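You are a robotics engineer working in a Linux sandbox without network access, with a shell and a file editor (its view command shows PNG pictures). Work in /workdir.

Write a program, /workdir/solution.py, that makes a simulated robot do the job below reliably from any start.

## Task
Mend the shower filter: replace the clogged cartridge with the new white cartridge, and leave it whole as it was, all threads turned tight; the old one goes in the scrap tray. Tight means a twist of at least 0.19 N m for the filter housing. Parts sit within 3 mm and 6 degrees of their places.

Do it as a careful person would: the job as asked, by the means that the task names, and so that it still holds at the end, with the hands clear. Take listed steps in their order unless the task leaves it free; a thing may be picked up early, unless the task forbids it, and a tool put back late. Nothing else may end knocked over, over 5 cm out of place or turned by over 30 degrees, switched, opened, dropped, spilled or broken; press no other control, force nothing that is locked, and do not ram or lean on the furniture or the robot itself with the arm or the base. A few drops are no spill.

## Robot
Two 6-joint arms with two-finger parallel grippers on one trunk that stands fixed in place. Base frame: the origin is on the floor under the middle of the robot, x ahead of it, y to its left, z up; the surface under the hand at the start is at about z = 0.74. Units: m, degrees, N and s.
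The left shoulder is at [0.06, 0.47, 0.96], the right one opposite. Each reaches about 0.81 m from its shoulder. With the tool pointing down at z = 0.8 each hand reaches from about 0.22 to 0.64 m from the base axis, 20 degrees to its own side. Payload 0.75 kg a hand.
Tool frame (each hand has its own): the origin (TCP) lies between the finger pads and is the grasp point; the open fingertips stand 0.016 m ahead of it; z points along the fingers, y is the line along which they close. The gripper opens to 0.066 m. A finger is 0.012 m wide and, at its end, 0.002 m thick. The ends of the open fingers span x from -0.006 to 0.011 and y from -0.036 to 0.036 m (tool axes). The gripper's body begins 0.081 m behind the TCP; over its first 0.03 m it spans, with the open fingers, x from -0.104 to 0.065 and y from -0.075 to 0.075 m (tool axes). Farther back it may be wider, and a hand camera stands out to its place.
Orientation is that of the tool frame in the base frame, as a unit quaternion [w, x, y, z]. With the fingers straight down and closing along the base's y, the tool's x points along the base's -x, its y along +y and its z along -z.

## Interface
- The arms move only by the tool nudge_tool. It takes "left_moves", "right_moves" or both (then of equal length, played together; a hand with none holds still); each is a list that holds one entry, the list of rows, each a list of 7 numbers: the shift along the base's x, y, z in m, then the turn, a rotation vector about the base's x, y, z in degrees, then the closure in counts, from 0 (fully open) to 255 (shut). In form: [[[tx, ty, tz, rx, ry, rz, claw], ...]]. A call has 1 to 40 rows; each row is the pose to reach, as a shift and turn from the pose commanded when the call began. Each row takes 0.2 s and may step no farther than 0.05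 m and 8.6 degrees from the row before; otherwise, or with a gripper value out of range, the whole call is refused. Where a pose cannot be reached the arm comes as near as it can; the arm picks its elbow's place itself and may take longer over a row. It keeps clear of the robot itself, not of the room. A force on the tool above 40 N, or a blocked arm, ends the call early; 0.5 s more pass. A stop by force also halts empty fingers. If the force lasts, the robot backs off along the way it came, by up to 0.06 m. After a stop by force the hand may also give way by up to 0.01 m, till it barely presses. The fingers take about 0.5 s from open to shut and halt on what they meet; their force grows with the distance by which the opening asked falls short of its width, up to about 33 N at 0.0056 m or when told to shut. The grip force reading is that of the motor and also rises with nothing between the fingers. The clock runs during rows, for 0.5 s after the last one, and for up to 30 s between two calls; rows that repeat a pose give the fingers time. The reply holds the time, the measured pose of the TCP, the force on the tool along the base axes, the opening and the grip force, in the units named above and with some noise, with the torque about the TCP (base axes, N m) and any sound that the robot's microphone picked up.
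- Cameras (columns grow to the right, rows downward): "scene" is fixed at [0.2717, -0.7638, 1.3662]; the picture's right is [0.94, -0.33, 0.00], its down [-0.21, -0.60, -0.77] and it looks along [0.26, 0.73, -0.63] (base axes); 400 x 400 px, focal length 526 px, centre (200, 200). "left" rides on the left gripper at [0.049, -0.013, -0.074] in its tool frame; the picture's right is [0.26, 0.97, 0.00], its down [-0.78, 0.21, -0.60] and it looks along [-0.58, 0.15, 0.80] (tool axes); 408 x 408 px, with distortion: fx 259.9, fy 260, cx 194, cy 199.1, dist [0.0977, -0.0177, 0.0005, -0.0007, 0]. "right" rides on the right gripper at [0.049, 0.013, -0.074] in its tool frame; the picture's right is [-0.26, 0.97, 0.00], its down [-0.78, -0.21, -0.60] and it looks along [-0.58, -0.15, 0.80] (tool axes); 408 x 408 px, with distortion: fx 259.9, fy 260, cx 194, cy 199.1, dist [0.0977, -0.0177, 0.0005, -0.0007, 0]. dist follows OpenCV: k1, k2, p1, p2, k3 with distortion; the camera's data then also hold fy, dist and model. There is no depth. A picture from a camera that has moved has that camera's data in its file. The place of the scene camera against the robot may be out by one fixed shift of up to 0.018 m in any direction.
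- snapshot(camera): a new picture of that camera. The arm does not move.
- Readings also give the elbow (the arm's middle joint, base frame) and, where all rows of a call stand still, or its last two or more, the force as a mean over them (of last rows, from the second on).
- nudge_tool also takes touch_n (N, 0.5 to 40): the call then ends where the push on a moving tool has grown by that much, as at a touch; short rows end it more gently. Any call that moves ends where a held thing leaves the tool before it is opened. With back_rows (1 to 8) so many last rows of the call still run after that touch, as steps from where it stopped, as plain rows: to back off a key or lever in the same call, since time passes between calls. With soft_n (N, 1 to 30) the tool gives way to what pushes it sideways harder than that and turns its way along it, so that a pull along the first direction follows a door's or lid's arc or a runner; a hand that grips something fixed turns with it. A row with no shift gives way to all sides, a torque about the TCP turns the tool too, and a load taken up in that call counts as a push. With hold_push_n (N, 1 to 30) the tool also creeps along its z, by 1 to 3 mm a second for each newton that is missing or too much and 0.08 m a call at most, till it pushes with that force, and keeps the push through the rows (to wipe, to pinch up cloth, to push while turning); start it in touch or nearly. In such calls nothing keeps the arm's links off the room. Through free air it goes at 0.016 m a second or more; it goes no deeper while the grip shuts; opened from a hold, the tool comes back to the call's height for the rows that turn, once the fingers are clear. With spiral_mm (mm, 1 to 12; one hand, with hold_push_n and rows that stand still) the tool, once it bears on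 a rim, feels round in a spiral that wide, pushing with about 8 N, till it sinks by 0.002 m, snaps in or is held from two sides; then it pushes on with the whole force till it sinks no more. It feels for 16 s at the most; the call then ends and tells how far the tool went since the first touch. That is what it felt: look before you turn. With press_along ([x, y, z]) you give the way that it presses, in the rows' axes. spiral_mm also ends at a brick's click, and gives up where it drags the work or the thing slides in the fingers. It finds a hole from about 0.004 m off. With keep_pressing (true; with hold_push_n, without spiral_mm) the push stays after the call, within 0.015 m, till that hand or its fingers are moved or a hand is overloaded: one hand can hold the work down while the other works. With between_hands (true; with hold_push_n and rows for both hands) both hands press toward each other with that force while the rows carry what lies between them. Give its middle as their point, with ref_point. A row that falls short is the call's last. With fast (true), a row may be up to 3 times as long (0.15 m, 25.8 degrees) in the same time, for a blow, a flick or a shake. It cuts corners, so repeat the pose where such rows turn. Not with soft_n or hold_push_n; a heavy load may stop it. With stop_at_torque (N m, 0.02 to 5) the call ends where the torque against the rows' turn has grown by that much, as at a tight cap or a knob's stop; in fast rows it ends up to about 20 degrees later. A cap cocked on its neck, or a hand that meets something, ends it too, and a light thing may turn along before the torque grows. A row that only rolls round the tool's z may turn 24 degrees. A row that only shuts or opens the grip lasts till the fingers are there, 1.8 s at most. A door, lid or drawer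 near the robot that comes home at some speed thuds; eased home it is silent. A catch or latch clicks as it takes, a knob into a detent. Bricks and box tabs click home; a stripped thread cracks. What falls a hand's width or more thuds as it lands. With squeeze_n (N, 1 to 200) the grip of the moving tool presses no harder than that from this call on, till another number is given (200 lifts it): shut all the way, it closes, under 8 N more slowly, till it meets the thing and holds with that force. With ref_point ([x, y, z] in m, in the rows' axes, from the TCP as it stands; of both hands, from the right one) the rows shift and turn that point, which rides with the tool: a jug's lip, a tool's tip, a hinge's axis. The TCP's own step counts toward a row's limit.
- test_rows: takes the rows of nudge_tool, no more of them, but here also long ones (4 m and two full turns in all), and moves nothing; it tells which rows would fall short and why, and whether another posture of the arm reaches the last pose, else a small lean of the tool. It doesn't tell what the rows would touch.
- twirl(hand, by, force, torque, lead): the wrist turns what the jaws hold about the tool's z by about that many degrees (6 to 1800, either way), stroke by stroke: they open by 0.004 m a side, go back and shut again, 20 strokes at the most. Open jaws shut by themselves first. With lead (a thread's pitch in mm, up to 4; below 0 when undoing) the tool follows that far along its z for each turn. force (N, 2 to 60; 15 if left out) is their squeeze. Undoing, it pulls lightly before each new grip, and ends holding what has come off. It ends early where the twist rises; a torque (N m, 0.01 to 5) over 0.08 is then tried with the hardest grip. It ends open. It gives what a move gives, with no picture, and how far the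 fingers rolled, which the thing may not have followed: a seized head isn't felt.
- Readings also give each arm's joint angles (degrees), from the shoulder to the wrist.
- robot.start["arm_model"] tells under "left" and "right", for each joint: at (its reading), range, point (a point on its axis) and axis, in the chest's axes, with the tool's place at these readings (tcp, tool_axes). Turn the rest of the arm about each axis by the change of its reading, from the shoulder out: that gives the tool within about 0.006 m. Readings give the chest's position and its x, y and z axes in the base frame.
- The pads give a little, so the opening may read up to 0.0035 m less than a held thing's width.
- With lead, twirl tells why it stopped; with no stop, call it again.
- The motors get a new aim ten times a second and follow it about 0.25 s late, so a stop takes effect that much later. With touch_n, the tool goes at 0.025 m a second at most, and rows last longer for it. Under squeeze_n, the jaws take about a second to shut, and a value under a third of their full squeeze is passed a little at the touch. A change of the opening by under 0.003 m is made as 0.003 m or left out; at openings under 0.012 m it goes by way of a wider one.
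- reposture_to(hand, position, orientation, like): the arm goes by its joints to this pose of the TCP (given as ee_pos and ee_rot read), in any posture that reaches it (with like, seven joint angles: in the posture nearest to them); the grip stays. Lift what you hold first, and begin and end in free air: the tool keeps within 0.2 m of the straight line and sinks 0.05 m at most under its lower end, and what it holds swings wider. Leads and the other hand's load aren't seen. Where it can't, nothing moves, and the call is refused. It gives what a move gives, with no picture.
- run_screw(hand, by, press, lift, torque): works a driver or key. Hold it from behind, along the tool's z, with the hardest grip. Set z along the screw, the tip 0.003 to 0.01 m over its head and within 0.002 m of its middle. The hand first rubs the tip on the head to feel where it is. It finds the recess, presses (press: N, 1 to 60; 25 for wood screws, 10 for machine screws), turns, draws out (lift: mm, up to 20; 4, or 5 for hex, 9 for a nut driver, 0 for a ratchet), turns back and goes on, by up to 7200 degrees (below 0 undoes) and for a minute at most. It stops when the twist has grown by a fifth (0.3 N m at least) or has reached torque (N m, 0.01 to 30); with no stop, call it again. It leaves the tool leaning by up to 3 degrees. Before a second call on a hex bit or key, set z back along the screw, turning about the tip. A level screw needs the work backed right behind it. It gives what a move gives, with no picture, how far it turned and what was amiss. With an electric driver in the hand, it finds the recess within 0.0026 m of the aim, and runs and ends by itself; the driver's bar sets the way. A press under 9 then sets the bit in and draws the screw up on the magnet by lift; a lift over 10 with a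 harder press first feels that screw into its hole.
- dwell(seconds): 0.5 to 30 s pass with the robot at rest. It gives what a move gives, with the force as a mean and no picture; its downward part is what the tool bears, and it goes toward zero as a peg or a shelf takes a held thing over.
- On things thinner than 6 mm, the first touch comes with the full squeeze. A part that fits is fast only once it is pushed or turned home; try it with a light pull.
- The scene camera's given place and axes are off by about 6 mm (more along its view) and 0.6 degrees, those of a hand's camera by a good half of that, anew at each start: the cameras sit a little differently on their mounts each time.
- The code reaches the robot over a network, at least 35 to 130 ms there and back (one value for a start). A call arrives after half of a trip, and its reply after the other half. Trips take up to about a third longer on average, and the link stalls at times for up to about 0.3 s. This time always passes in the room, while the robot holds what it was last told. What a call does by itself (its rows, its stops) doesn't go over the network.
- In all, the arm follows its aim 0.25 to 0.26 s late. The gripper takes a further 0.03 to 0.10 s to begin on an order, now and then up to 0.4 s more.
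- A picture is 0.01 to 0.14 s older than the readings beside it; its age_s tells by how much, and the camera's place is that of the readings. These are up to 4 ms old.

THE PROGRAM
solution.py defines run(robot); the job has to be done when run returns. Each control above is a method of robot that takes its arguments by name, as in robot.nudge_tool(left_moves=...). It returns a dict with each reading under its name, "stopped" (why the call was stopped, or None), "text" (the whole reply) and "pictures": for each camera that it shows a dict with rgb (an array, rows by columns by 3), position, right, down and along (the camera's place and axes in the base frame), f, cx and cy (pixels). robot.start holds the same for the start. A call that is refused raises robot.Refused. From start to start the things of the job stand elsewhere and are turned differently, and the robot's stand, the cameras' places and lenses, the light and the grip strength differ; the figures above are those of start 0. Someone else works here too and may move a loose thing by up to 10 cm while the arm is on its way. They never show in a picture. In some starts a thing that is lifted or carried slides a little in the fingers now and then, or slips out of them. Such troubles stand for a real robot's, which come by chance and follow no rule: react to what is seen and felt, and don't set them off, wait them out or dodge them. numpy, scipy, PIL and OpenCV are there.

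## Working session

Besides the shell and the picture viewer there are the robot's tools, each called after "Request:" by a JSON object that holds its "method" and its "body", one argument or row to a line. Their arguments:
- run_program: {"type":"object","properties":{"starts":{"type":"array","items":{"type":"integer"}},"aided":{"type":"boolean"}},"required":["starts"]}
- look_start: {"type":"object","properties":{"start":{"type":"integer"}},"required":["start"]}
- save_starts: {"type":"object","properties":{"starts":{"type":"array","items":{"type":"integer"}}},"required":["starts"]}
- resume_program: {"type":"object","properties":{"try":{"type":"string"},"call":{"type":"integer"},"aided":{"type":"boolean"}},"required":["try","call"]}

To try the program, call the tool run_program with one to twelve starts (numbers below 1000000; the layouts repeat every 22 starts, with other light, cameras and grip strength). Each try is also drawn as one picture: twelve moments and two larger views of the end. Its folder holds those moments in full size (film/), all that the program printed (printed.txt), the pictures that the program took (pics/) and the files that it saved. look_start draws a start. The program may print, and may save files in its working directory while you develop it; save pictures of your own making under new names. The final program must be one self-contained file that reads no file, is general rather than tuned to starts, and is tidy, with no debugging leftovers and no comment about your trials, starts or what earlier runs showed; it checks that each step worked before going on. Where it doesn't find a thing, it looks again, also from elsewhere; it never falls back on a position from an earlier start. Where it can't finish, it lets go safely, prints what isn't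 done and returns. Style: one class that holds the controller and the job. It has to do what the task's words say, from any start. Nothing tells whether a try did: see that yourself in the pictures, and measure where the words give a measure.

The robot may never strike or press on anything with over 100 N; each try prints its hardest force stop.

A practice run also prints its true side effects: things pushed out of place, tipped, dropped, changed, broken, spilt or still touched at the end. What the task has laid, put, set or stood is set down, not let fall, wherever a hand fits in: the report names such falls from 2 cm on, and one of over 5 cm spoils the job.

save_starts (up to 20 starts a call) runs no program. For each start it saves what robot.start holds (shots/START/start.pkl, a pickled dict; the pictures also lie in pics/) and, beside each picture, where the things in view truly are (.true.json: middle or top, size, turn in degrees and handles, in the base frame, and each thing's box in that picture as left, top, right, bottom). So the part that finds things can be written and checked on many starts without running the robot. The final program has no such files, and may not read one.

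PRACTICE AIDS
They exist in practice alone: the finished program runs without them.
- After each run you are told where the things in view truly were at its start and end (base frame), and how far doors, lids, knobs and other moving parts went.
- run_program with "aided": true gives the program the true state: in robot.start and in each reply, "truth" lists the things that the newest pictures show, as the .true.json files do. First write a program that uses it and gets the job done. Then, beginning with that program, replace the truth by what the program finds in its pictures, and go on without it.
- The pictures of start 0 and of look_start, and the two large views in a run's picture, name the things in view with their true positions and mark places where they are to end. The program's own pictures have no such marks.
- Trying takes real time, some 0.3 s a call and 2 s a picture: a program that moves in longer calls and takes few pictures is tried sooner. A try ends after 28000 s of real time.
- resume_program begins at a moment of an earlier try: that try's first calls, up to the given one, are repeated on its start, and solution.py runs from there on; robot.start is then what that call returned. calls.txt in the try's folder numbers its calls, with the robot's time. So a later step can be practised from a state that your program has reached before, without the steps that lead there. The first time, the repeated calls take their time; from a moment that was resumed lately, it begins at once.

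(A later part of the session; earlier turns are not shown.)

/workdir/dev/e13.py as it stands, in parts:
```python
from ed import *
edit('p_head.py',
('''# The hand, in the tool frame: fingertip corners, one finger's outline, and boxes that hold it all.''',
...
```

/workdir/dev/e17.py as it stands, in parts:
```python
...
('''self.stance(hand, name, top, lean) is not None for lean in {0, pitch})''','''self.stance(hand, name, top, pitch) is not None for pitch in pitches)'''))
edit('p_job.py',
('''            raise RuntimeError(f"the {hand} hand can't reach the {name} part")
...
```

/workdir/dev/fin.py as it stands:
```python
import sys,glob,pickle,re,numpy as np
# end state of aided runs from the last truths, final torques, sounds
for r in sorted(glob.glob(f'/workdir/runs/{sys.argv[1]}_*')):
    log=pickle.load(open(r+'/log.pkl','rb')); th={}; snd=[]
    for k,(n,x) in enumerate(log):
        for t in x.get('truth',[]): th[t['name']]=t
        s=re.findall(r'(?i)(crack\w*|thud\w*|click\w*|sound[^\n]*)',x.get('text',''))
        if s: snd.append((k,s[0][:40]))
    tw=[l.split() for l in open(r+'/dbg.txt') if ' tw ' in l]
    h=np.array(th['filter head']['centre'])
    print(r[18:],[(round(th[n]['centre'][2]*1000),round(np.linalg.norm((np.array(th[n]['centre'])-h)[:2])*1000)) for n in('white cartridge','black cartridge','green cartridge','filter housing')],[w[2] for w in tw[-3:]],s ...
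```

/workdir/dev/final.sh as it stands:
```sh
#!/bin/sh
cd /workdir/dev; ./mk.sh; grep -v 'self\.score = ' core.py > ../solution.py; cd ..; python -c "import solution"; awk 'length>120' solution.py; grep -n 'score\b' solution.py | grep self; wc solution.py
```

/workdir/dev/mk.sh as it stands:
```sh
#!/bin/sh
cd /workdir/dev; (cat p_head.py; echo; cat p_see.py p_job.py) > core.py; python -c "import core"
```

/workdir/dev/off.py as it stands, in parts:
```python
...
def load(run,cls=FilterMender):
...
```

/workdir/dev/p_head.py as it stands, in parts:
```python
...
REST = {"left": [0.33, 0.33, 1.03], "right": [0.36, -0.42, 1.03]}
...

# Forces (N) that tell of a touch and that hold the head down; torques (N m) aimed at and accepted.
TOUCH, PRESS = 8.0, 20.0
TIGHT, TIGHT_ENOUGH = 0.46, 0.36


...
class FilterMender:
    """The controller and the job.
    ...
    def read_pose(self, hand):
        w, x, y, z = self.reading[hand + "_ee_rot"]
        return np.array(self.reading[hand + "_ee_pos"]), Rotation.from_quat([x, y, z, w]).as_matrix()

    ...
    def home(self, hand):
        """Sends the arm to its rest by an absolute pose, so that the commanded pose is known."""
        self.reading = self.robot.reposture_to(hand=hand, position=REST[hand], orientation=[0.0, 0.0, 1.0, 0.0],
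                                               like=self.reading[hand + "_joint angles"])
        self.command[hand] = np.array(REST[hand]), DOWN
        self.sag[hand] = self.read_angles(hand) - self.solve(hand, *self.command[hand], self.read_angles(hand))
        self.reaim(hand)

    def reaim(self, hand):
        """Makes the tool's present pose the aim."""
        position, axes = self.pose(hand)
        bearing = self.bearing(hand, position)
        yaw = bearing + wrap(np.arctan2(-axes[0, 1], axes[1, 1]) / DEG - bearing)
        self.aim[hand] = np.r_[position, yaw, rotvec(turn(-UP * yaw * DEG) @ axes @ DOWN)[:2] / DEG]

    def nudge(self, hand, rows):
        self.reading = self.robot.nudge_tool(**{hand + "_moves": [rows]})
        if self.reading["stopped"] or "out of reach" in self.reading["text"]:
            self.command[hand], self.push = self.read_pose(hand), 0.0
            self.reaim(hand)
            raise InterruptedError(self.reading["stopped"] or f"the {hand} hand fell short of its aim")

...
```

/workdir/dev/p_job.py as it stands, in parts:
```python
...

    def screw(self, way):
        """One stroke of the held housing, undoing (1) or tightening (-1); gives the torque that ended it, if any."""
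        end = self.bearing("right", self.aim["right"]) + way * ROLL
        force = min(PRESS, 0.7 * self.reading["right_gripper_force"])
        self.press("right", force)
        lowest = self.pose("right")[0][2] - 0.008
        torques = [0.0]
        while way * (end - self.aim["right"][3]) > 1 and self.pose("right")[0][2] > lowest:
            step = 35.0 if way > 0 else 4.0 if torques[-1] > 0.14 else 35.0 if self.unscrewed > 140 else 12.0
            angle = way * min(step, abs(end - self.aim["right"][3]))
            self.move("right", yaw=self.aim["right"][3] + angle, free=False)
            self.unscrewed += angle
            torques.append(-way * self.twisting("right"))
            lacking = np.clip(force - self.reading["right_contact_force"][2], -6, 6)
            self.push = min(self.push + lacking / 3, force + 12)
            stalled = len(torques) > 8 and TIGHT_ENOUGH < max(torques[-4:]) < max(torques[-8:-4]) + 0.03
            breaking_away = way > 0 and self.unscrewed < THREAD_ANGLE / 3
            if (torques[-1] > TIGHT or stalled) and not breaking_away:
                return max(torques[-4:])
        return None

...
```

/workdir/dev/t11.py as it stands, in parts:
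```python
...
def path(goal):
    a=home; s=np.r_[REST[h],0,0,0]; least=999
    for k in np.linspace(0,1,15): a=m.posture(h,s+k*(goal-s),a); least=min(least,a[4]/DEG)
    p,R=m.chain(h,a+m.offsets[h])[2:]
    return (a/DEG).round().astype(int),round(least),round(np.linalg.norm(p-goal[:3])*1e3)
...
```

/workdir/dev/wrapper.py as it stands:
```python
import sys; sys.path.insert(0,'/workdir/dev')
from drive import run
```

Request:
{"method": "run_program", "body": {
  "starts": [107,108,109,110,111,112,113,114,115,116,117,118],
  "aided": true
}}

```text
start 107: the program ran to its end; ended at 1101 s after 853 calls; force stops 0; side effects: none; picture: runs/036_start107/film.png
truly, at the start (base frame, m): filter head middle [0.554, -0.175, 0.801], turned -89.0 degrees; white cartridge middle [0.505, -0.337, 0.752], turned -96.0 degrees; black cartridge middle [0.554, -0.175, 0.819], turned -89.0 degrees; green cartridge middle [0.554, -0.175, 0.844], turned -89.0 degrees; filter housing middle [0.554, -0.175, 0.821], turned -89.0 degrees; clogged cartridge middle [0.554, -0.175, 0.794], turned -89.0 degrees; scrap top [0.535, 0.216, 0.744], turned -102.0 degrees; scrap tray middle [0.535, 0.216, 0.751], turned -102.0 degrees
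truly, at the end (base frame, m): filter head middle [0.554, -0.177, 0.801], turned -88.0 degrees; white cartridge middle [0.554, -0.176, 0.794], turned -81.0 degrees; black cartridge middle [0.555, -0.177, 0.819], turned 159.0 degrees; green cartridge middle [0.554, -0.177, 0.844], turned -113.0 degrees; filter housing middle [0.554, -0.177, 0.821], turned -16.0 degrees; clogged cartridge middle [0.54, 0.211, 0.756], turned -63.0 degrees; scrap top [0.535, 0.216, 0.744], turned -102.0 degrees; scrap tray middle [0.535, 0.216, 0.751], turned -102.0 degrees
813 The housing is tight at 0.49 N m.
853 The filter is mended.
calls 853 t 1100.7

start 108: the program ran to its end; ended at 1061 s after 820 calls; force stops 0; side effects: none; picture: runs/036_start108/film.png
truly, at the start (base frame, m): filter head middle [0.509, -0.202, 0.801], turned -112.0 degrees; white cartridge middle [0.534, -0.346, 0.752], turned -103.0 degrees; black cartridge middle [0.509, -0.202, 0.819], turned -112.0 degrees; green cartridge middle [0.509, -0.202, 0.844], turned -112.0 degrees; filter housing middle [0.509, -0.202, 0.821], turned -112.0 degrees; clogged cartridge middle [0.509, -0.202, 0.794], turned -112.0 degrees; scrap top [0.562, 0.151, 0.744], turned -67.0 degrees; scrap tray middle [0.562, 0.151, 0.751], turned -67.0 degrees
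truly, at the end (base frame, m): filter head middle [0.498, -0.208, 0.801], turned -108.0 degrees; white cartridge middle [0.498, -0.208, 0.794], turned -82.0 degrees; black cartridge middle [0.498, -0.208, 0.819], turned -74.0 degrees; green cartridge middle [0.498, -0.208, 0.844], turned -144.0 degrees; filter housing middle [0.498, -0.208, 0.821], turned -122.0 degrees; clogged cartridge middle [0.563, 0.148, 0.756], turned -94.0 degrees; scrap top [0.562, 0.151, 0.744], turned -67.0 degrees; scrap tray middle [0.562, 0.151, 0.751], turned -67.0 degrees
360 Setback: the clogged part was not where it had been
812 The housing is tight at 0.46 N m.
820 The filter is mended.
calls 820 t 1060.8

start 109: the program ran to its end; ended at 1184 s after 863 calls; force stops 0; side effects: none; picture: runs/036_start109/film.png
truly, at the start (base frame, m): filter head middle [0.521, -0.131, 0.801], turned -117.0 degrees; white cartridge middle [0.458, -0.361, 0.752], turned -76.0 degrees; black cartridge middle [0.521, -0.131, 0.819], turned -117.0 degrees; green cartridge middle [0.521, -0.131, 0.844], turned -117.0 degrees; filter housing middle [0.521, -0.131, 0.821], turned -117.0 degrees; clogged cartridge middle [0.521, -0.131, 0.794], turned -117.0 degrees; scrap top [0.478, 0.089, 0.744], turned -125.0 degrees; scrap tray middle [0.478, 0.089, 0.751], turned -125.0 degrees; leaflet middle [0.707, -0.142, 0.873], turned -89.0 degrees
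truly, at the end (base frame, m): filter head middle [0.52, -0.133, 0.801], turned -114.0 degrees; white cartridge middle [0.52, -0.133, 0.794], turned -117.0 degrees; black cartridge middle [0.52, -0.133, 0.819], turned 33.0 degrees; green cartridge middle [0.52, -0.133, 0.844], turned -157.0 degrees; filter housing middle [0.52, -0.133, 0.821], turned -149.0 degrees; clogged cartridge middle [0.482, 0.085, 0.756], turned -98.0 degrees; scrap top [0.478, 0.088, 0.744], turned -125.0 degrees; scrap tray middle [0.478, 0.088, 0.751], turned -125.0 degrees
825 The housing is tight at 0.70 N m.
863 The filter is mended.
calls 863 t 1184.3

start 110: the program ran to its end; ended at 1065 s after 816 calls; force stops 0; side effects: none; picture: runs/036_start110/film.png
truly, at the start (base frame, m): filter head middle [0.569, -0.313, 0.801], turned -81.0 degrees; white cartridge middle [0.483, -0.344, 0.752], turned -78.0 degrees; black cartridge middle [0.569, -0.313, 0.819], turned -81.0 degrees; green cartridge middle [0.569, -0.313, 0.844], turned -81.0 degrees; filter housing middle [0.569, -0.313, 0.821], turned -81.0 degrees; clogged cartridge middle [0.569, -0.313, 0.794], turned -81.0 degrees; scrap top [0.455, 0.149, 0.744], turned -86.0 degrees; scrap tray middle [0.455, 0.149, 0.751], turned -86.0 degrees
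truly, at the end (base frame, m): filter head middle [0.557, -0.317, 0.801], turned -83.0 degrees; white cartridge middle [0.557, -0.318, 0.794], turned -138.0 degrees; black cartridge middle [0.557, -0.318, 0.819], turned -87.0 degrees; green cartridge middle [0.557, -0.318, 0.844], turned -109.0 degrees; filter housing middle [0.557, -0.317, 0.821], turned 2.0 degrees; clogged cartridge middle [0.456, 0.149, 0.756], turned -69.0 degrees; scrap top [0.455, 0.149, 0.744], turned -86.0 degrees; scrap tray middle [0.455, 0.149, 0.751], turned -86.0 degrees
808 The housing is tight at 0.46 N m.
816 The filter is mended.
calls 816 t 1065.2

start 111: the program ran to its end; ended at 1116 s after 849 calls; force stops 0; side effects: none; picture: runs/036_start111/film.png
truly, at the start (base frame, m): filter head middle [0.542, -0.334, 0.801], turned -88.0 degrees; white cartridge middle [0.65, -0.29, 0.752], turned -78.0 degrees; black cartridge middle [0.542, -0.334, 0.819], turned -88.0 degrees; green cartridge middle [0.542, -0.334, 0.844], turned -88.0 degrees; filter housing middle [0.542, -0.334, 0.821], turned -88.0 degrees; clogged cartridge middle [0.542, -0.334, 0.794], turned -88.0 degrees; scrap top [0.523, 0.235, 0.744], turned -88.0 degrees; scrap tray middle [0.523, 0.235, 0.751], turned -88.0 degrees
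truly, at the end (base frame, m): filter head middle [0.526, -0.34, 0.801], turned -90.0 degrees; white cartridge middle [0.526, -0.339, 0.794], turned 84.0 degrees; black cartridge middle [0.526, -0.339, 0.819], turned 169.0 degrees; green cartridge middle [0.526, -0.339, 0.844], turned -123.0 degrees; filter housing middle [0.526, -0.34, 0.821], turned -16.0 degrees; clogged cartridge middle [0.526, 0.228, 0.756], turned -40.0 degrees; scrap top [0.523, 0.235, 0.744], turned -88.0 degrees; scrap tray middle [0.523, 0.235, 0.751], turned -88.0 degrees
617 Setback: the housing part was not where it had been
841 The housing is tight at 0.68 N m.
849 The filter is mended.
calls 849 t 1116.0

start 112: the program ran to its end; ended at 1105 s after 853 calls; force stops 0; side effects: none; picture: runs/036_start112/film.png
truly, at the start (base frame, m): filter head middle [0.537, -0.212, 0.801], turned -81.0 degrees; white cartridge middle [0.409, -0.337, 0.752], turned -105.0 degrees; black cartridge middle [0.537, -0.212, 0.819], turned -81.0 degrees; green cartridge middle [0.537, -0.212, 0.844], turned -81.0 degrees; filter housing middle [0.537, -0.212, 0.821], turned -81.0 degrees; clogged cartridge middle [0.537, -0.212, 0.794], turned -81.0 degrees; scrap tray middle [0.44, 0.152, 0.751], turned -92.0 degrees; leaflet middle [0.738, -0.106, 0.873], turned -86.0 degrees
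truly, at the end (base frame, m): filter head middle [0.537, -0.213, 0.801], turned -83.0 degrees; white cartridge middle [0.537, -0.213, 0.794], turned -120.0 degrees; black cartridge middle [0.536, -0.213, 0.819], turned 108.0 degrees; filter housing middle [0.537, -0.213, 0.821], turned -80.0 degrees; clogged cartridge middle [0.441, 0.151, 0.756], turned -66.0 degrees; scrap top [0.44, 0.152, 0.744], turned -92.0 degrees; scrap tray middle [0.44, 0.152, 0.751], turned -92.0 degrees
367 Setback: the clogged part was not where it had been
811 The housing is tight at 0.60 N m.
853 The filter is mended.
calls 853 t 1105.4

start 113: the program ran to its end; ended at 1165 s after 858 calls; force stops 0; side effects: none; picture: runs/036_start113/film.png
truly, at the start (base frame, m): filter head middle [0.479, -0.065, 0.801], turned -144.0 degrees; white cartridge middle [0.429, -0.27, 0.752], turned -90.0 degrees; black cartridge middle [0.479, -0.065, 0.819], turned -144.0 degrees; green cartridge middle [0.479, -0.065, 0.844], turned -144.0 degrees; filter housing middle [0.479, -0.065, 0.821], turned -144.0 degrees; clogged cartridge middle [0.479, -0.065, 0.794], turned -144.0 degrees; scrap top [0.442, 0.216, 0.744], turned -109.0 degrees; scrap tray middle [0.442, 0.216, 0.751], turned -109.0 degrees; leaflet middle [0.708, -0.108, 0.873], turned -83.0 degrees; foam hair roller middle [0.77, 0.25, 0.771], turned 89.0 degrees
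truly, at the end (base frame, m): filter head middle [0.481, -0.065, 0.801], turned -143.0 degrees; white cartridge middle [0.481, -0.065, 0.794], turned 6.0 degrees; black cartridge middle [0.48, -0.065, 0.819], turned 168.0 degrees; green cartridge middle [0.481, -0.065, 0.844], turned 147.0 degrees; filter housing middle [0.481, -0.065, 0.821], turned -64.0 degrees; clogged cartridge middle [0.444, 0.216, 0.756], turned -100.0 degrees; scrap top [0.442, 0.216, 0.744], turned -109.0 degrees; scrap tray middle [0.442, 0.216, 0.751], turned -109.0 degrees
818 The housing is tight at 0.54 N m.
858 The filter is mended.
calls 858 t 1164.5

start 114: the program ran to its end; ended at 1090 s after 838 calls; force stops 0; side effects: none; picture: runs/036_start114/film.png
truly, at the start (base frame, m): filter head middle [0.436, -0.196, 0.801], turned -95.0 degrees; white cartridge middle [0.454, -0.315, 0.752], turned -102.0 degrees; black cartridge middle [0.436, -0.196, 0.819], turned -95.0 degrees; green cartridge middle [0.436, -0.196, 0.844], turned -95.0 degrees; filter housing middle [0.436, -0.196, 0.821], turned -95.0 degrees; clogged cartridge middle [0.436, -0.196, 0.794], turned -95.0 degrees; scrap top [0.484, 0.211, 0.744], turned -70.0 degrees; scrap tray middle [0.484, 0.211, 0.751], turned -70.0 degrees
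truly, at the end (base frame, m): filter head middle [0.431, -0.2, 0.801], turned -95.0 degrees; white cartridge middle [0.43, -0.2, 0.794], turned -47.0 degrees; black cartridge middle [0.43, -0.2, 0.819], turned 173.0 degrees; green cartridge middle [0.43, -0.2, 0.844], turned -157.0 degrees; filter housing middle [0.431, -0.2, 0.821], turned -73.0 degrees; clogged cartridge middle [0.482, 0.215, 0.756], turned -73.0 degrees; scrap top [0.484, 0.211, 0.744], turned -70.0 degrees; scrap tray middle [0.484, 0.211, 0.751], turned -70.0 degrees
276 Setback: stopped in row 15 (right hand): the held thing left the tool; the commanded pose is now the measured one
530 Setback: the green part was not where it had been
830 The housing is tight at 0.49 N m.
838 The filter is mended.
calls 838 t 1089.8

start 115: the program ran to its end; ended at 1088 s after 799 calls; force stops 0; side effects: none; picture: runs/036_start115/film.png
truly, at the start (base frame, m): filter head middle [0.505, -0.287, 0.801], turned -87.0 degrees; white cartridge middle [0.369, -0.389, 0.752], turned -106.0 degrees; black cartridge middle [0.505, -0.287, 0.819], turned -87.0 degrees; green cartridge middle [0.505, -0.287, 0.844], turned -87.0 degrees; filter housing middle [0.505, -0.287, 0.821], turned -87.0 degrees; clogged cartridge middle [0.505, -0.287, 0.794], turned -87.0 degrees; scrap top [0.379, 0.098, 0.744], turned -99.0 degrees; scrap tray middle [0.379, 0.098, 0.751], turned -99.0 degrees; leaflet middle [0.671, -0.146, 0.873], turned -88.0 degrees
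truly, at the end (base frame, m): filter head middle [0.504, -0.289, 0.801], turned -87.0 degrees; white cartridge middle [0.504, -0.289, 0.794], turned -117.0 degrees; black cartridge middle [0.504, -0.289, 0.819], turned 106.0 degrees; green cartridge middle [0.504, -0.289, 0.844], turned -74.0 degrees; filter housing middle [0.504, -0.289, 0.821], turned -68.0 degrees; clogged cartridge middle [0.378, 0.1, 0.756], turned -73.0 degrees; scrap top [0.379, 0.098, 0.744], turned -99.0 degrees; scrap tray middle [0.379, 0.098, 0.751], turned -99.0 degrees
truly, parts that move: dehumidifier key slides from 0 (shut) to 3 (open) mm: -0 at the start, -0 to -0 on the way, -0 at the end
791 The housing is tight at 0.47 N m.
799 The filter is mended.
calls 799 t 1088.1

start 116: the program ran to its end; ended at 1016 s after 799 calls; force stops 0; side effects: none; picture: runs/036_start116/film.png
truly, at the start (base frame, m): filter head middle [0.521, -0.274, 0.801], turned -68.0 degrees; white cartridge middle [0.426, -0.28, 0.752], turned -98.0 degrees; black cartridge middle [0.52, -0.274, 0.819], turned -68.0 degrees; green cartridge middle [0.52, -0.274, 0.844], turned -68.0 degrees; filter housing middle [0.521, -0.274, 0.821], turned -68.0 degrees; clogged cartridge middle [0.52, -0.274, 0.794], turned -68.0 degrees; scrap top [0.463, 0.157, 0.744], turned -56.0 degrees; scrap tray middle [0.463, 0.157, 0.751], turned -56.0 degrees; leaflet middle [0.709, -0.029, 0.873], turned -91.0 degrees
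truly, at the end (base frame, m): filter head middle [0.52, -0.274, 0.801], turned -69.0 degrees; white cartridge middle [0.52, -0.275, 0.794], turned 106.0 degrees; black cartridge middle [0.52, -0.275, 0.819], turned -68.0 degrees; green cartridge middle [0.52, -0.274, 0.844], turned -88.0 degrees; filter housing middle [0.52, -0.274, 0.821], turned 10.0 degrees; clogged cartridge middle [0.466, 0.154, 0.756], turned -55.0 degrees; scrap top [0.463, 0.157, 0.744], turned -56.0 degrees; scrap tray middle [0.463, 0.157, 0.751], turned -56.0 degrees
791 The housing is tight at 0.59 N m.
799 The filter is mended.
calls 799 t 1015.7

start 117: the program ran to its end; ended at 1031 s after 767 calls; force stops 0; side effects: none; picture: runs/036_start117/film.png
truly, at the start (base frame, m): filter head middle [0.508, -0.284, 0.801], turned -95.0 degrees; white cartridge middle [0.415, -0.37, 0.752], turned -105.0 degrees; black cartridge middle [0.508, -0.284, 0.819], turned -95.0 degrees; green cartridge middle [0.508, -0.284, 0.844], turned -95.0 degrees; filter housing middle [0.508, -0.284, 0.821], turned -95.0 degrees; clogged cartridge middle [0.508, -0.284, 0.794], turned -95.0 degrees; scrap top [0.422, 0.06, 0.744], turned -58.0 degrees; scrap tray middle [0.422, 0.06, 0.751], turned -58.0 degrees
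truly, at the end (base frame, m): filter head middle [0.503, -0.287, 0.801], turned -94.0 degrees; filter housing middle [0.503, -0.287, 0.821], turned -43.0 degrees; clogged cartridge middle [0.425, 0.057, 0.756], turned -84.0 degrees; scrap top [0.422, 0.06, 0.744], turned -58.0 degrees; scrap tray middle [0.422, 0.06, 0.751], turned -58.0 degrees
759 The housing is tight at 0.47 N m.
767 The filter is mended.
calls 767 t 1031.3

start 118: the program ran to its end; ended at 1120 s after 802 calls; force stops 0; side effects: none; picture: runs/036_start118/film.png
truly, at the start (base frame, m): filter head middle [0.377, -0.223, 0.801], turned -47.0 degrees; white cartridge middle [0.355, -0.389, 0.752], turned -86.0 degrees; black cartridge middle [0.377, -0.223, 0.819], turned -47.0 degrees; green cartridge middle [0.377, -0.223, 0.844], turned -47.0 degrees; filter housing middle [0.377, -0.223, 0.821], turned -47.0 degrees; clogged cartridge middle [0.377, -0.223, 0.794], turned -47.0 degrees; scrap top [0.382, 0.056, 0.744], turned -87.0 degrees; scrap tray middle [0.382, 0.056, 0.751], turned -87.0 degrees; leaflet middle [0.611, -0.193, 0.873], turned -89.0 degrees
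truly, at the end (base frame, m): filter head middle [0.37, -0.228, 0.801], turned -47.0 degrees; white cartridge middle [0.37, -0.229, 0.794], turned -62.0 degrees; black cartridge middle [0.37, -0.228, 0.819], turned -163.0 degrees; green cartridge middle [0.37, -0.228, 0.844], turned -173.0 degrees; filter housing middle [0.37, -0.228, 0.821], turned -95.0 degrees; clogged cartridge middle [0.38, 0.057, 0.756], turned -28.0 degrees; scrap top [0.382, 0.056, 0.744], turned -87.0 degrees; leaflet middle [0.611, -0.193, 0.873], turned -89.0 degrees; scrap tray middle [0.382, 0.056, 0.751], turned -87.0 degrees
3 Setback: stopped in row 2 (left hand): the arm was blocked; the commanded pose is now the measured one
793 The housing is tight at 0.48 N m.
802 The filter is mended.
calls 802 t 1120.0
```

```bash
cd /workdir/dev; python fin.py 036; head -12 ../runs/036_start118/dbg.txt | cut -c1-400; python - <<'E'
import pickle,numpy as np
L=pickle.load(open('/workdir/runs/036_start118/log.pkl','rb'))
for n,r in L[:7]:
    print(n,r['t'],r['left_ee_pos'],r['left_joint angles'],r['left_contact_force'],'|',r['right_ee_pos'],r.get('stopped'))
print(np.round(L[3][1]['_kw']['left_moves'][0],3))
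E
for s in 036_start109 036_start111 035_start99 032_start92 036_start110 036_start114; do echo $s $(grep ' tw ' ../runs/$s/dbg.txt | tail -16 | awk '{printf "%s ", $3}'); done; grep -l 'was blocked' ../runs/0[23]*/dbg.txt
```

```text
start107 [(794, 1), (819, 1), (844, 0), (821, 0)] ['0.40', '0.42', '0.49'] []
start108 [(794, 0), (819, 0), (844, 0), (821, 0)] ['0.39', '0.46', '0.46'] []
start109 [(794, 0), (819, 0), (844, 0), (821, 0)] ['0.43', '0.40', '0.70'] []
start110 [(794, 1), (819, 1), (844, 1), (821, 0)] ['0.38', '0.42', '0.46'] []
start111 [(794, 1), (819, 1), (844, 1), (821, 0)] ['0.42', '0.43', '0.68'] []
start112 [(794, 0), (819, 1), (844, 1), (821, 0)] ['0.39', '0.23', '0.60'] []
start113 [(794, 0), (819, 1), (844, 0), (821, 0)] ['0.38', '0.45', '0.54'] []
start114 [(794, 1), (819, 1), (844, 1), (821, 0)] ['0.44', '0.39', '0.49'] []
start115 [(794, 0), (819, 0), (844, 0), (821, 0)] ['0.37', '0.37', '0.47'] []
start116 [(794, 1), (819, 1), (844, 0), (821, 0)] ['0.40', '0.45', '0.59'] []
start117 [(794, 0), (819, 1), (844, 1), (821, 0)] ['0.39', '0.43', '0.47'] []
start118 [(794, 1), (819, 0), (844, 0), (821, 0)] ['0.37', '0.35', '0.48'] []
0 CHECKPOINT 0
0 survey
3    >> nudge_tool ['stopped in row 2 (left hand): the arm was blocked; the commanded pose is now the measured one']
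3  !! survey InterruptedError stopped in row 2 (left hand): the arm was blocked; the commanded pose is now the measured one
3 PRINT Setback: stopped in row 2 (left hand): the arm was blocked; the commanded pose is now the measured one
3 recover
3 CHECKPOINT 3
3 survey
30  calibrate left <8v>
63  calibrate right <10v>
63    spot housing 10 [ 369.6 -213.8  871.7] [0.69 0.31] err [-7.4  9.2 -1.3]
63    spot white 10 [ 350.4 -380.7  764.8] [0.95 0.5 ] err [-4.6  8.3 -0.2]
start 0.0 [0.2837, -0.0465, 0.9774] [66.5, 58.5, 0.0, 9.7, 0.1, 112.6, 66.2] [-1.0, 0.6, 0.0] | [0.3737, -0.3898, 1.0616] None
reposture_to 2.8 [0.5007, 0.201, 1.0481] [31.3, 54.1, 0.0, 3.7, 0.2, 126.6, 31.7] [17.2, -10.3, 7.9] | [0.3739, -0.3897, 1.0618] None
reposture_to 4.0 [0.5004, 0.2006, 1.0484] [31.4, 54.1, 0.0, 3.7, 0.2, 126.6, 31.7] [17.4, -10.6, 7.8] | [0.3605, -0.4193, 1.0245] None
nudge_tool 5.6 [0.5001, 0.201, 1.0488] [31.4, 53.8, 0.0, 4.3, 0.1, 126.6, 31.7] [11.5, -6.4, 8.0] | [0.3603, -0.4194, 1.024] stopped in row 2 (left hand): the arm was blocked; the commanded pose is now the measured one
reposture_to 8.5 [0.3294, 0.329, 1.0233] [27.6, -9.0, 0.0, 107.2, 0.1, 83.2, 27.8] [5.4, -3.1, 2.0] | [0.3603, -0.4194, 1.0242] None
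reposture_to 9.3 [0.3293, 0.329, 1.0231] [27.6, -9.0, 0.0, 107.2, 0.1, 83.2, 27.8] [4.8, -2.8, 1.2] | [0.3607, -0.4192, 1.0242] None
nudge_tool 10.4 [0.3293, 0.3291, 1.0231] [27.6, -9.1, 0.0, 107.2, 0.1, 83.2, 27.8] [5.4, -2.3, 1.7] | [0.3606, -0.4196, 1.0242] None
[[-0.     0.    -0.     0.01  -0.005 -0.186  0.   ]
 [-0.     0.    -0.     0.01  -0.005 -0.186  0.   ]]
036_start109 0.04 0.08 0.05 0.06 0.02 0.06 0.08 0.09 0.08 0.19 0.26 0.31 0.37 0.43 0.40 0.70
036_start111 0.05 -0.01 0.04 0.04 0.06 0.06 0.06 0.08 0.05 0.22 0.25 0.34 0.39 0.42 0.43 0.68
035_start99 0.08 0.07 0.01 0.01 0.10 0.05 0.08 0.08 0.08 0.10 0.25 0.32 0.33 0.41 0.39 0.69
032_start92 0.05 0.12 0.12 0.10 0.06 0.09 0.01 0.10 0.11 0.21 0.28 0.34 0.41 0.43 0.42 0.80
036_start110 0.05 0.05 0.07 0.04 0.07 0.09 0.09 0.06 0.06 0.05 0.22 0.28 0.36 0.38 0.42 0.46
036_start114 0.09 0.11 0.08 0.10 0.10 0.11 0.09 0.05 0.07 0.23 0.26 0.29 0.32 0.44 0.39 0.49
../runs/020_start33/dbg.txt
../runs/036_start118/dbg.txt
```

```bash
cd /workdir/dev; python - <<'E'
import pickle,numpy as np,glob
L=pickle.load(open('/workdir/runs/036_start118/log.pkl','rb'))
print(L[1][1]['text']); print(L[1][1]['_kw'])
m=L[0][1]['arm_model']['left']; print(m['range'],m['at'])
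rows=[]
for f in sorted(glob.glob('/workdir/runs/03[256]*/log.pkl')+glob.glob('/workdir/runs/02[789]*/log.pkl')):
    L=pickle.load(open(f,'rb'))
    if L[1][0]!='reposture_to': continue
    s=L[0][1]
    e=[np.linalg.norm(np.array(L[i][1][h+'_ee_pos'])-L[i][1]['_kw']['position']) for i,h in ((1,'left'),(2,'right'))]
    rows.append((s['left_joint angles'][3],f.split('/')[3],s['left_ee_pos'],s['left_joint angles'],s['right_joint angles'][3],np.round(e,3).tolist(),L[1][1]['t']))
rows.sort()
for r in rows[:12]: print(r)
print(len(rows),'right min elbow',min(r[4] for r in rows),'max err',sorted(max(r[5]) for r in rows)[-4:])
E
```

```text
t: 2.8
left_ee_pos: [0.5007, 0.201, 1.0481]
left_ee_rot: [-0.034, -0.003, 0.999, 0.019]
left_contact_force: [17.2, -10.3, 7.9]
left_ft_torque: [-0.12, -0.13, 0.02]
left_grip_width: 0.0661
left_gripper_force: 0.0
left_joint angles: [31.3, 54.1, 0.0, 3.7, 0.2, 126.6, 31.7]
left_elbow: [0.297, 0.325, 1.0879]
right_ee_pos: [0.3739, -0.3897, 1.0618]
right_ee_rot: [-0.006, 0.0, 1.0, -0.003]
right_contact_force: [-2.9, -0.7, -0.7]
right_ft_torque: [0.01, -0.16, 0.03]
right_grip_width: 0.0661
right_gripper_force: 0.1
right_joint angles: [14.4, -6.2, 0.0, 96.8, -0.1, 90.2, 14.4]
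right_elbow: [0.086, -0.463, 1.265]
chest position: [0.0001, -0.0001, 0.96]
chest axes: [[1.0, 0.0, 0.0], [0.0, 1.0, 0.0], [0.0, 0.0, 1.0]]
{'hand': 'left', 'position': [0.33, 0.33, 1.03], 'orientation': [0.0, 0.0, 1.0, 0.0], 'like': [66.5, 58.5, 0.0, 9.7, 0.1, 112.6, 66.2]}
[[-175.0, 175.0], [-104.0, 70.0], [0.0, 0.0], [2.0, 178.0], [-175.0, 175.0], [-105.0, 126.0], [-175.0, 175.0]] [66.53, 58.52, 0.0, 9.73, 0.11, 112.62, 66.18]
(9.7, '036_start118', [0.2837, -0.0465, 0.9774], [66.5, 58.5, 0.0, 9.7, 0.1, 112.6, 66.2], 96.8, [0.215, 0.006], 2.8)
(10.6, '028_start71', [0.2838, -0.0464, 0.9757], [66.6, 58.3, 0.0, 10.6, 0.0, 112.1, 66.2], 103.8, [0.006, 0.001], 2.7)
(13.6, '027_start53', [0.3515, -0.0108, 0.9771], [58.7, 56.6, 0.0, 13.6, 0.1, 110.7, 58.4], 101.3, [0.006, 0.007], 2.6)
(21.2, '032_start89', [0.3515, -0.0078, 0.9773], [58.6, 52.8, 0.0, 21.2, 0.2, 107.1, 58.2], 116.3, [0.007, 0.006], 2.5)
(23.2, '027_start60', [0.3522, -0.0057, 0.9774], [58.4, 51.7, 0.0, 23.2, 0.0, 106.2, 58.1], 100.0, [0.006, 0.006], 2.4)
(23.2, '028_start60', [0.3522, -0.0057, 0.9774], [58.4, 51.7, 0.0, 23.2, 0.0, 106.2, 58.1], 100.0, [0.006, 0.006], 2.4)
(23.8, '029_start73', [0.2851, -0.0408, 0.9775], [66.2, 51.4, 0.0, 23.8, 0.1, 105.8, 65.9], 91.5, [0.006, 0.002], 2.4)
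(27.0, '035_start96', [0.2849, -0.0383, 0.9775], [66.1, 49.7, 0.0, 27.0, 0.1, 104.3, 65.8], 104.3, [0.007, 0.001], 2.3)
(29.2, '036_start115', [0.2855, -0.036, 0.9775], [66.0, 48.6, 0.0, 29.2, 0.0, 103.2, 65.6], 103.8, [0.006, 0.001], 2.3)
(30.2, '036_start114', [0.3516, 0.0002, 0.9773], [58.2, 48.1, 0.0, 30.2, 0.0, 102.8, 57.8], 90.3, [0.006, 0.006], 2.3)
(31.4, '035_start97', [0.288, 0.0098, 1.058], [63.6, 38.9, 0.0, 31.4, 0.1, 110.8, 63.3], 93.0, [0.006, 0.006], 2.3)
(31.6, '036_start110', [0.2882, -0.005, 1.0336], [64.3, 41.5, 0.0, 31.6, 0.0, 107.9, 64.0], 86.8, [0.007, 0.006], 2.2)
72 right min elbow 78.2 max err [0.007, 0.007, 0.007, 0.215]
```

View /workdir/runs/036_start118/film.png

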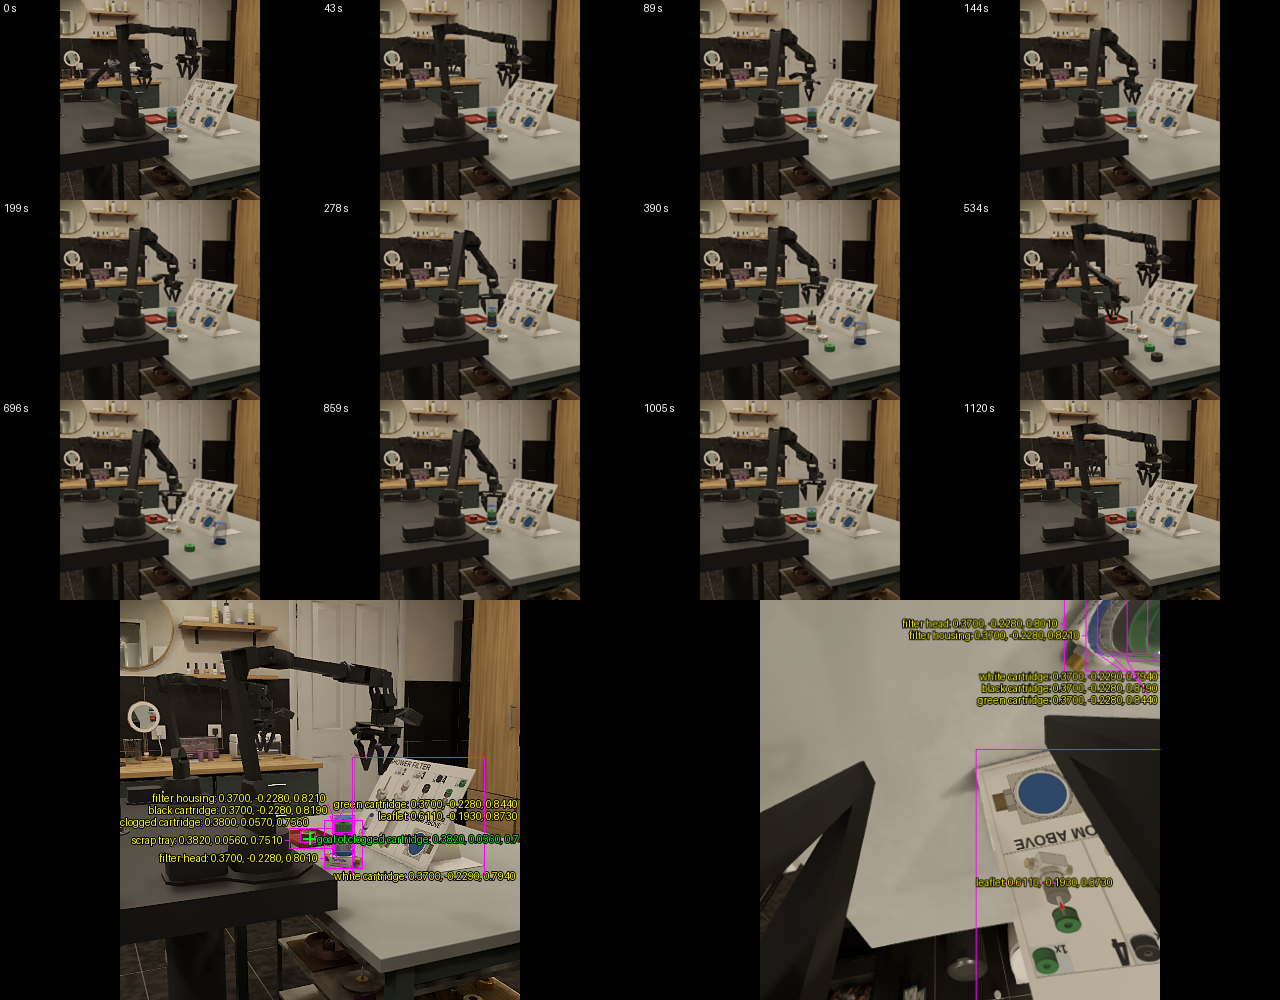

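```bash
cd /workdir; cat > solution.py <<'E'
import numpy as np
def run(robot):
    r=robot.start
    for k in range(3):
        r=robot.reposture_to(hand='left',position=[.33,.33,1.03],orientation=[0.,0.,1.,0.],like=r['left_joint angles'])
        print(r['t'],r['left_ee_pos'],r['left_joint angles'],r['left_contact_force'],r['stopped'])
E
```

```text
(no output)
```

Request:
{"method": "run_program", "body": {
  "starts": [118],
  "aided": true
}}

```text
start 118: the program ran to its end; ended at 5 s after 3 calls; force stops 0; side effects: none; picture: runs/037_start118/film.png
truly, at the start (base frame, m): filter head middle [0.377, -0.223, 0.801], turned -47.0 degrees; white cartridge middle [0.355, -0.389, 0.752], turned -86.0 degrees; black cartridge middle [0.377, -0.223, 0.819], turned -47.0 degrees; green cartridge middle [0.377, -0.223, 0.844], turned -47.0 degrees; filter housing middle [0.377, -0.223, 0.821], turned -47.0 degrees; clogged cartridge middle [0.377, -0.223, 0.794], turned -47.0 degrees; scrap top [0.382, 0.056, 0.744], turned -87.0 degrees; scrap tray middle [0.382, 0.056, 0.751], turned -87.0 degrees; leaflet middle [0.611, -0.193, 0.873], turned -89.0 degrees
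truly, at the end (base frame, m): filter head middle [0.377, -0.223, 0.801], turned -47.0 degrees; white cartridge middle [0.355, -0.389, 0.752], turned -86.0 degrees; black cartridge middle [0.377, -0.223, 0.819], turned -47.0 degrees; green cartridge middle [0.377, -0.223, 0.844], turned -47.0 degrees; filter housing middle [0.377, -0.223, 0.821], turned -47.0 degrees; clogged cartridge middle [0.377, -0.223, 0.794], turned -47.0 degrees; scrap top [0.382, 0.056, 0.744], turned -87.0 degrees; scrap tray middle [0.382, 0.056, 0.751], turned -87.0 degrees; foam hair roller middle [0.72, 0.15, 0.771], turned 89.0 degrees; leaflet middle [0.611, -0.193, 0.873], turned -89.0 degrees
2.7 [0.4991, 0.1985, 1.0484] [31.7, 54.1, 0.0, 3.7, 0.1, 126.6, 32.1] [16.8, -10.2, 7.5] None
3.6 [0.4988, 0.1981, 1.0487] [31.8, 54.1, 0.0, 3.7, 0.2, 126.6, 32.1] [16.9, -9.8, 7.5] None
4.5 [0.4987, 0.1981, 1.0489] [31.8, 54.1, 0.0, 3.7, 0.2, 126.7, 32.1] [17.1, -9.2, 7.2] None
```

```bash
cd /workdir; cat > solution.py <<'E'
import numpy as np
def run(robot):
    r=robot.start
    d=np.array([.33,.33,1.03])-r['left_ee_pos']
    r=robot.nudge_tool(left_moves=[[[*map(float,d*k/60),0,0,0,0] for k in (1,3,6,9,12)]])
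    print(r['t'],r['left_ee_pos'],r['left_joint angles'],r['left_contact_force'],r['stopped'])
    r=robot.reposture_to(hand='left',position=[.33,.33,1.03],orientation=[0.,0.,1.,0.],like=r['left_joint angles'])
    print(r['t'],r['left_ee_pos'],r['left_joint angles'],r['left_contact_force'],r['stopped'])
E
```

```text
(no output)
```

Request:
{"method": "run_program", "body": {
  "starts": [118],
  "aided": true
}}

```text
start 118: the program ran to its end; ended at 3 s after 2 calls; force stops 0; side effects: none; picture: runs/038_start118/film.png
truly, at the start (base frame, m): filter head middle [0.377, -0.223, 0.801], turned -47.0 degrees; white cartridge middle [0.355, -0.389, 0.752], turned -86.0 degrees; black cartridge middle [0.377, -0.223, 0.819], turned -47.0 degrees; green cartridge middle [0.377, -0.223, 0.844], turned -47.0 degrees; filter housing middle [0.377, -0.223, 0.821], turned -47.0 degrees; clogged cartridge middle [0.377, -0.223, 0.794], turned -47.0 degrees; scrap top [0.382, 0.056, 0.744], turned -87.0 degrees; scrap tray middle [0.382, 0.056, 0.751], turned -87.0 degrees; leaflet middle [0.611, -0.193, 0.873], turned -89.0 degrees
truly, at the end (base frame, m): filter head middle [0.377, -0.223, 0.801], turned -47.0 degrees; white cartridge middle [0.355, -0.389, 0.752], turned -86.0 degrees; black cartridge middle [0.377, -0.223, 0.819], turned -47.0 degrees; green cartridge middle [0.377, -0.223, 0.844], turned -47.0 degrees; filter housing middle [0.377, -0.223, 0.821], turned -47.0 degrees; clogged cartridge middle [0.377, -0.223, 0.794], turned -47.0 degrees; scrap top [0.382, 0.056, 0.744], turned -87.0 degrees; scrap tray middle [0.382, 0.056, 0.751], turned -87.0 degrees; leaflet middle [0.611, -0.193, 0.873], turned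 -89.0 degrees
1.6 [0.2907, -0.0261, 0.9865] [65.0, 61.4, 0.0, 1.9, 0.1, 120.4, 64.9] [2.9, -6.8, 4.1] None
3.3 [0.2906, -0.0261, 0.9865] [65.0, 61.5, 0.0, 1.8, 0.1, 120.4, 64.9] [2.8, -5.7, 3.7] None
```

```bash
cd /workdir; cat > solution.py <<'E'
import numpy as np
def run(robot):
    r=robot.start
    def show(t): print(t,r['t'],r['left_ee_pos'],r['left_joint angles'],r['left_contact_force'],r['stopped'],[l for l in r['text'].split('\n') if not l.startswith(('left_','right_','chest','t:'))])
    r=robot.reposture_to(hand='left',position=[.33,.33,1.03],orientation=[0.,0.,1.,0.],like=[27.6,-9,0,107,0,83,27.8]); show('like rest')
    for k in range(2):
        if np.linalg.norm(np.array(r['left_ee_pos'])-[.33,.33,1.03])<.03: break
        r=robot.nudge_tool(left_moves=[[[0]*7]*2]); show('still')
        r=robot.reposture_to(hand='left',position=[.33,.33,1.03],orientation=[0.,0.,1.,0.],like=r['left_joint angles']); show('again')
E
```

```text
(no output)
```

Request:
{"method": "run_program", "body": {
  "starts": [118],
  "aided": true
}}

```text
start 118: the program ran to its end; ended at 7 s after 3 calls; force stops 0; side effects: none; picture: runs/039_start118/film.png
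truly, at the start (base frame, m): filter head middle [0.377, -0.223, 0.801], turned -47.0 degrees; white cartridge middle [0.355, -0.389, 0.752], turned -86.0 degrees; black cartridge middle [0.377, -0.223, 0.819], turned -47.0 degrees; green cartridge middle [0.377, -0.223, 0.844], turned -47.0 degrees; filter housing middle [0.377, -0.223, 0.821], turned -47.0 degrees; clogged cartridge middle [0.377, -0.223, 0.794], turned -47.0 degrees; scrap top [0.382, 0.056, 0.744], turned -87.0 degrees; scrap tray middle [0.382, 0.056, 0.751], turned -87.0 degrees; leaflet middle [0.611, -0.193, 0.873], turned -89.0 degrees
truly, at the end (base frame, m): filter head middle [0.377, -0.223, 0.801], turned -47.0 degrees; white cartridge middle [0.355, -0.389, 0.752], turned -86.0 degrees; black cartridge middle [0.377, -0.223, 0.819], turned -47.0 degrees; green cartridge middle [0.377, -0.223, 0.844], turned -47.0 degrees; filter housing middle [0.377, -0.223, 0.821], turned -47.0 degrees; clogged cartridge middle [0.377, -0.223, 0.794], turned -47.0 degrees; scrap top [0.382, 0.056, 0.744], turned -87.0 degrees; leaflet middle [0.611, -0.193, 0.873], turned -89.0 degrees; scrap tray middle [0.382, 0.056, 0.751], turned -87.0 degrees
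like rest 2.7 [0.4965, 0.1939, 1.0474] [32.3, 54.2, 0.0, 3.7, 0.1, 126.6, 32.4] [16.0, -10.0, 6.4] None []
still 4.3 [0.496, 0.1944, 1.0478] [32.3, 53.9, 0.0, 4.2, 0.0, 126.6, 32.4] [11.3, -7.1, 8.5] stopped in row 2 (left hand): the arm was blocked; the commanded pose is now the measured one ["left joints allow a turn about the tool's z of: [200.0, -140.0]", 'stops so far: 1', 'stopped in row 2 (left hand): the arm was blocked; the commanded pose is now the measured one']
again 7.2 [0.3299, 0.3292, 1.0233] [27.6, -8.6, 0.0, 106.8, 0.0, 83.6, 27.8] [6.0, -3.2, 1.9] None ['stops so far: 1']
```

```bash
cd /workdir/dev; python - <<'E'
def edit(f,pairs):
    s=open(f).read()
    for a,b in pairs:
        assert s.count(a)==1,a
        s=s.replace(a,b)
    open(f,'w').write(s)
edit('p_head.py',[('''        """Sends the arm to its rest by an absolute pose, so that the commanded pose is known."""
        self.reading = self.robot.reposture_to(hand=hand, position=REST[hand], orientation=[0.0, 0.0, 1.0, 0.0],
                                               like=self.reading[hand + "_joint angles"])
''','''        """Sends the arm to its rest by an absolute pose, so that the commanded pose is known.

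        An arm that sticks on the way, its elbow overstretched, is halted there and sent again.
        """
        for _ in range(4):
            self.reading = self.robot.reposture_to(hand=hand, position=REST[hand], orientation=[0.0, 0.0, 1.0, 0.0],
                                                   like=self.reading[hand + "_joint angles"])
            if np.linalg.norm(self.read_pose(hand)[0] - REST[hand]) < 0.04:
                break
            with suppress(InterruptedError):
                self.nudge(hand, [[0.0] * 6 + [self.claw[hand]]] * 2)
        else:
            raise RuntimeError(f"the {hand} arm does not get to its rest")
''')])
edit('p_job.py',[('''            step = 35.0 if way > 0 else 4.0 if torques[-1] > 0.14 else 35.0 if self.unscrewed > 140 else 12.0
            angle = way * min(step, abs(end - self.aim["right"][3]))
''','''            angle = way * min(self.stride(way, torques[-1]), abs(end - self.aim["right"][3]))
'''),('''    def screw(self, way):
''','''    def stride(self, way, torque):
        """How many degrees to turn the housing at once: the fewer, the nearer it is to tight."""
        if way < 0 and torque > SEATING:
            return 2.0 if torque > TIGHT_ENOUGH else 4.0
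        return 12.0 if way < 0 and self.unscrewed <= 140 else 35.0

    def screw(self, way):
''')])
edit('p_head.py',[('''torques (N m) aimed at and accepted.
TOUCH, PRESS = 8.0, 20.0
TIGHT, TIGHT_ENOUGH = 0.46, 0.36
''','''torques (N m) of the thread as it tightens.
TOUCH, PRESS = 8.0, 20.0
SEATING, TIGHT_ENOUGH, TIGHT = 0.14, 0.36, 0.46
''')])
E
./final.sh; cat > ../solution.py <<'E'
import sys; sys.path.insert(0,'/workdir/dev')
import numpy as np, core
def run(robot):
    m=core.FilterMender(robot); r=robot.start
    d=np.array([.33,.33,1.03])-r['left_ee_pos']
    m.reading=robot.nudge_tool(left_moves=[[[*map(float,d*k/60),0,0,0,0] for k in (1,3,6,9,12)]])
    print(m.reading['left_joint angles'])
    m.home('left'); r=m.reading
    print(r['t'],r['left_ee_pos'],r['left_joint angles'],r['left_contact_force'],r['stopped'])
E
```

```text
 1423  8489 73449 solution.py
```

Request:
{"method": "run_program", "body": {
  "starts": [118],
  "aided": true
}}

```text
start 118: the program ran to its end; ended at 12 s after 6 calls; force stops 0; side effects: none; picture: runs/040_start118/film.png
truly, at the start (base frame, m): filter head middle [0.377, -0.223, 0.801], turned -47.0 degrees; white cartridge middle [0.355, -0.389, 0.752], turned -86.0 degrees; black cartridge middle [0.377, -0.223, 0.819], turned -47.0 degrees; green cartridge middle [0.377, -0.223, 0.844], turned -47.0 degrees; filter housing middle [0.377, -0.223, 0.821], turned -47.0 degrees; clogged cartridge middle [0.377, -0.223, 0.794], turned -47.0 degrees; scrap top [0.382, 0.056, 0.744], turned -87.0 degrees; scrap tray middle [0.382, 0.056, 0.751], turned -87.0 degrees; leaflet middle [0.611, -0.193, 0.873], turned -89.0 degrees
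truly, at the end (base frame, m): filter head middle [0.377, -0.223, 0.801], turned -47.0 degrees; white cartridge middle [0.355, -0.389, 0.752], turned -86.0 degrees; black cartridge middle [0.377, -0.223, 0.819], turned -47.0 degrees; green cartridge middle [0.377, -0.223, 0.844], turned -47.0 degrees; filter housing middle [0.377, -0.223, 0.821], turned -47.0 degrees; clogged cartridge middle [0.377, -0.223, 0.794], turned -47.0 degrees; scrap top [0.382, 0.056, 0.744], turned -87.0 degrees; leaflet middle [0.611, -0.193, 0.873], turned -89.0 degrees; scrap tray middle [0.382, 0.056, 0.751], turned -87.0 degrees
[65.0, 61.4, 0.0, 1.9, 0.1, 120.1, 64.9]
12.2 [0.3301, 0.3287, 1.0234] [27.6, -8.7, 0.0, 106.8, 0.0, 83.6, 27.7] [5.8, -2.6, 1.3] None
```

```bash
cd /workdir/dev; python - <<'E'
s=open('p_head.py').read()
a='''        for _ in range(4):
            self.reading = self.robot.reposture_to'''
assert s.count(a)==1
open('p_head.py','w').write(s.replace(a,a.replace('4','6')))
E
./final.sh; cp wrapper.py ../solution.py
```

```text
 1423  8489 73449 solution.py
```

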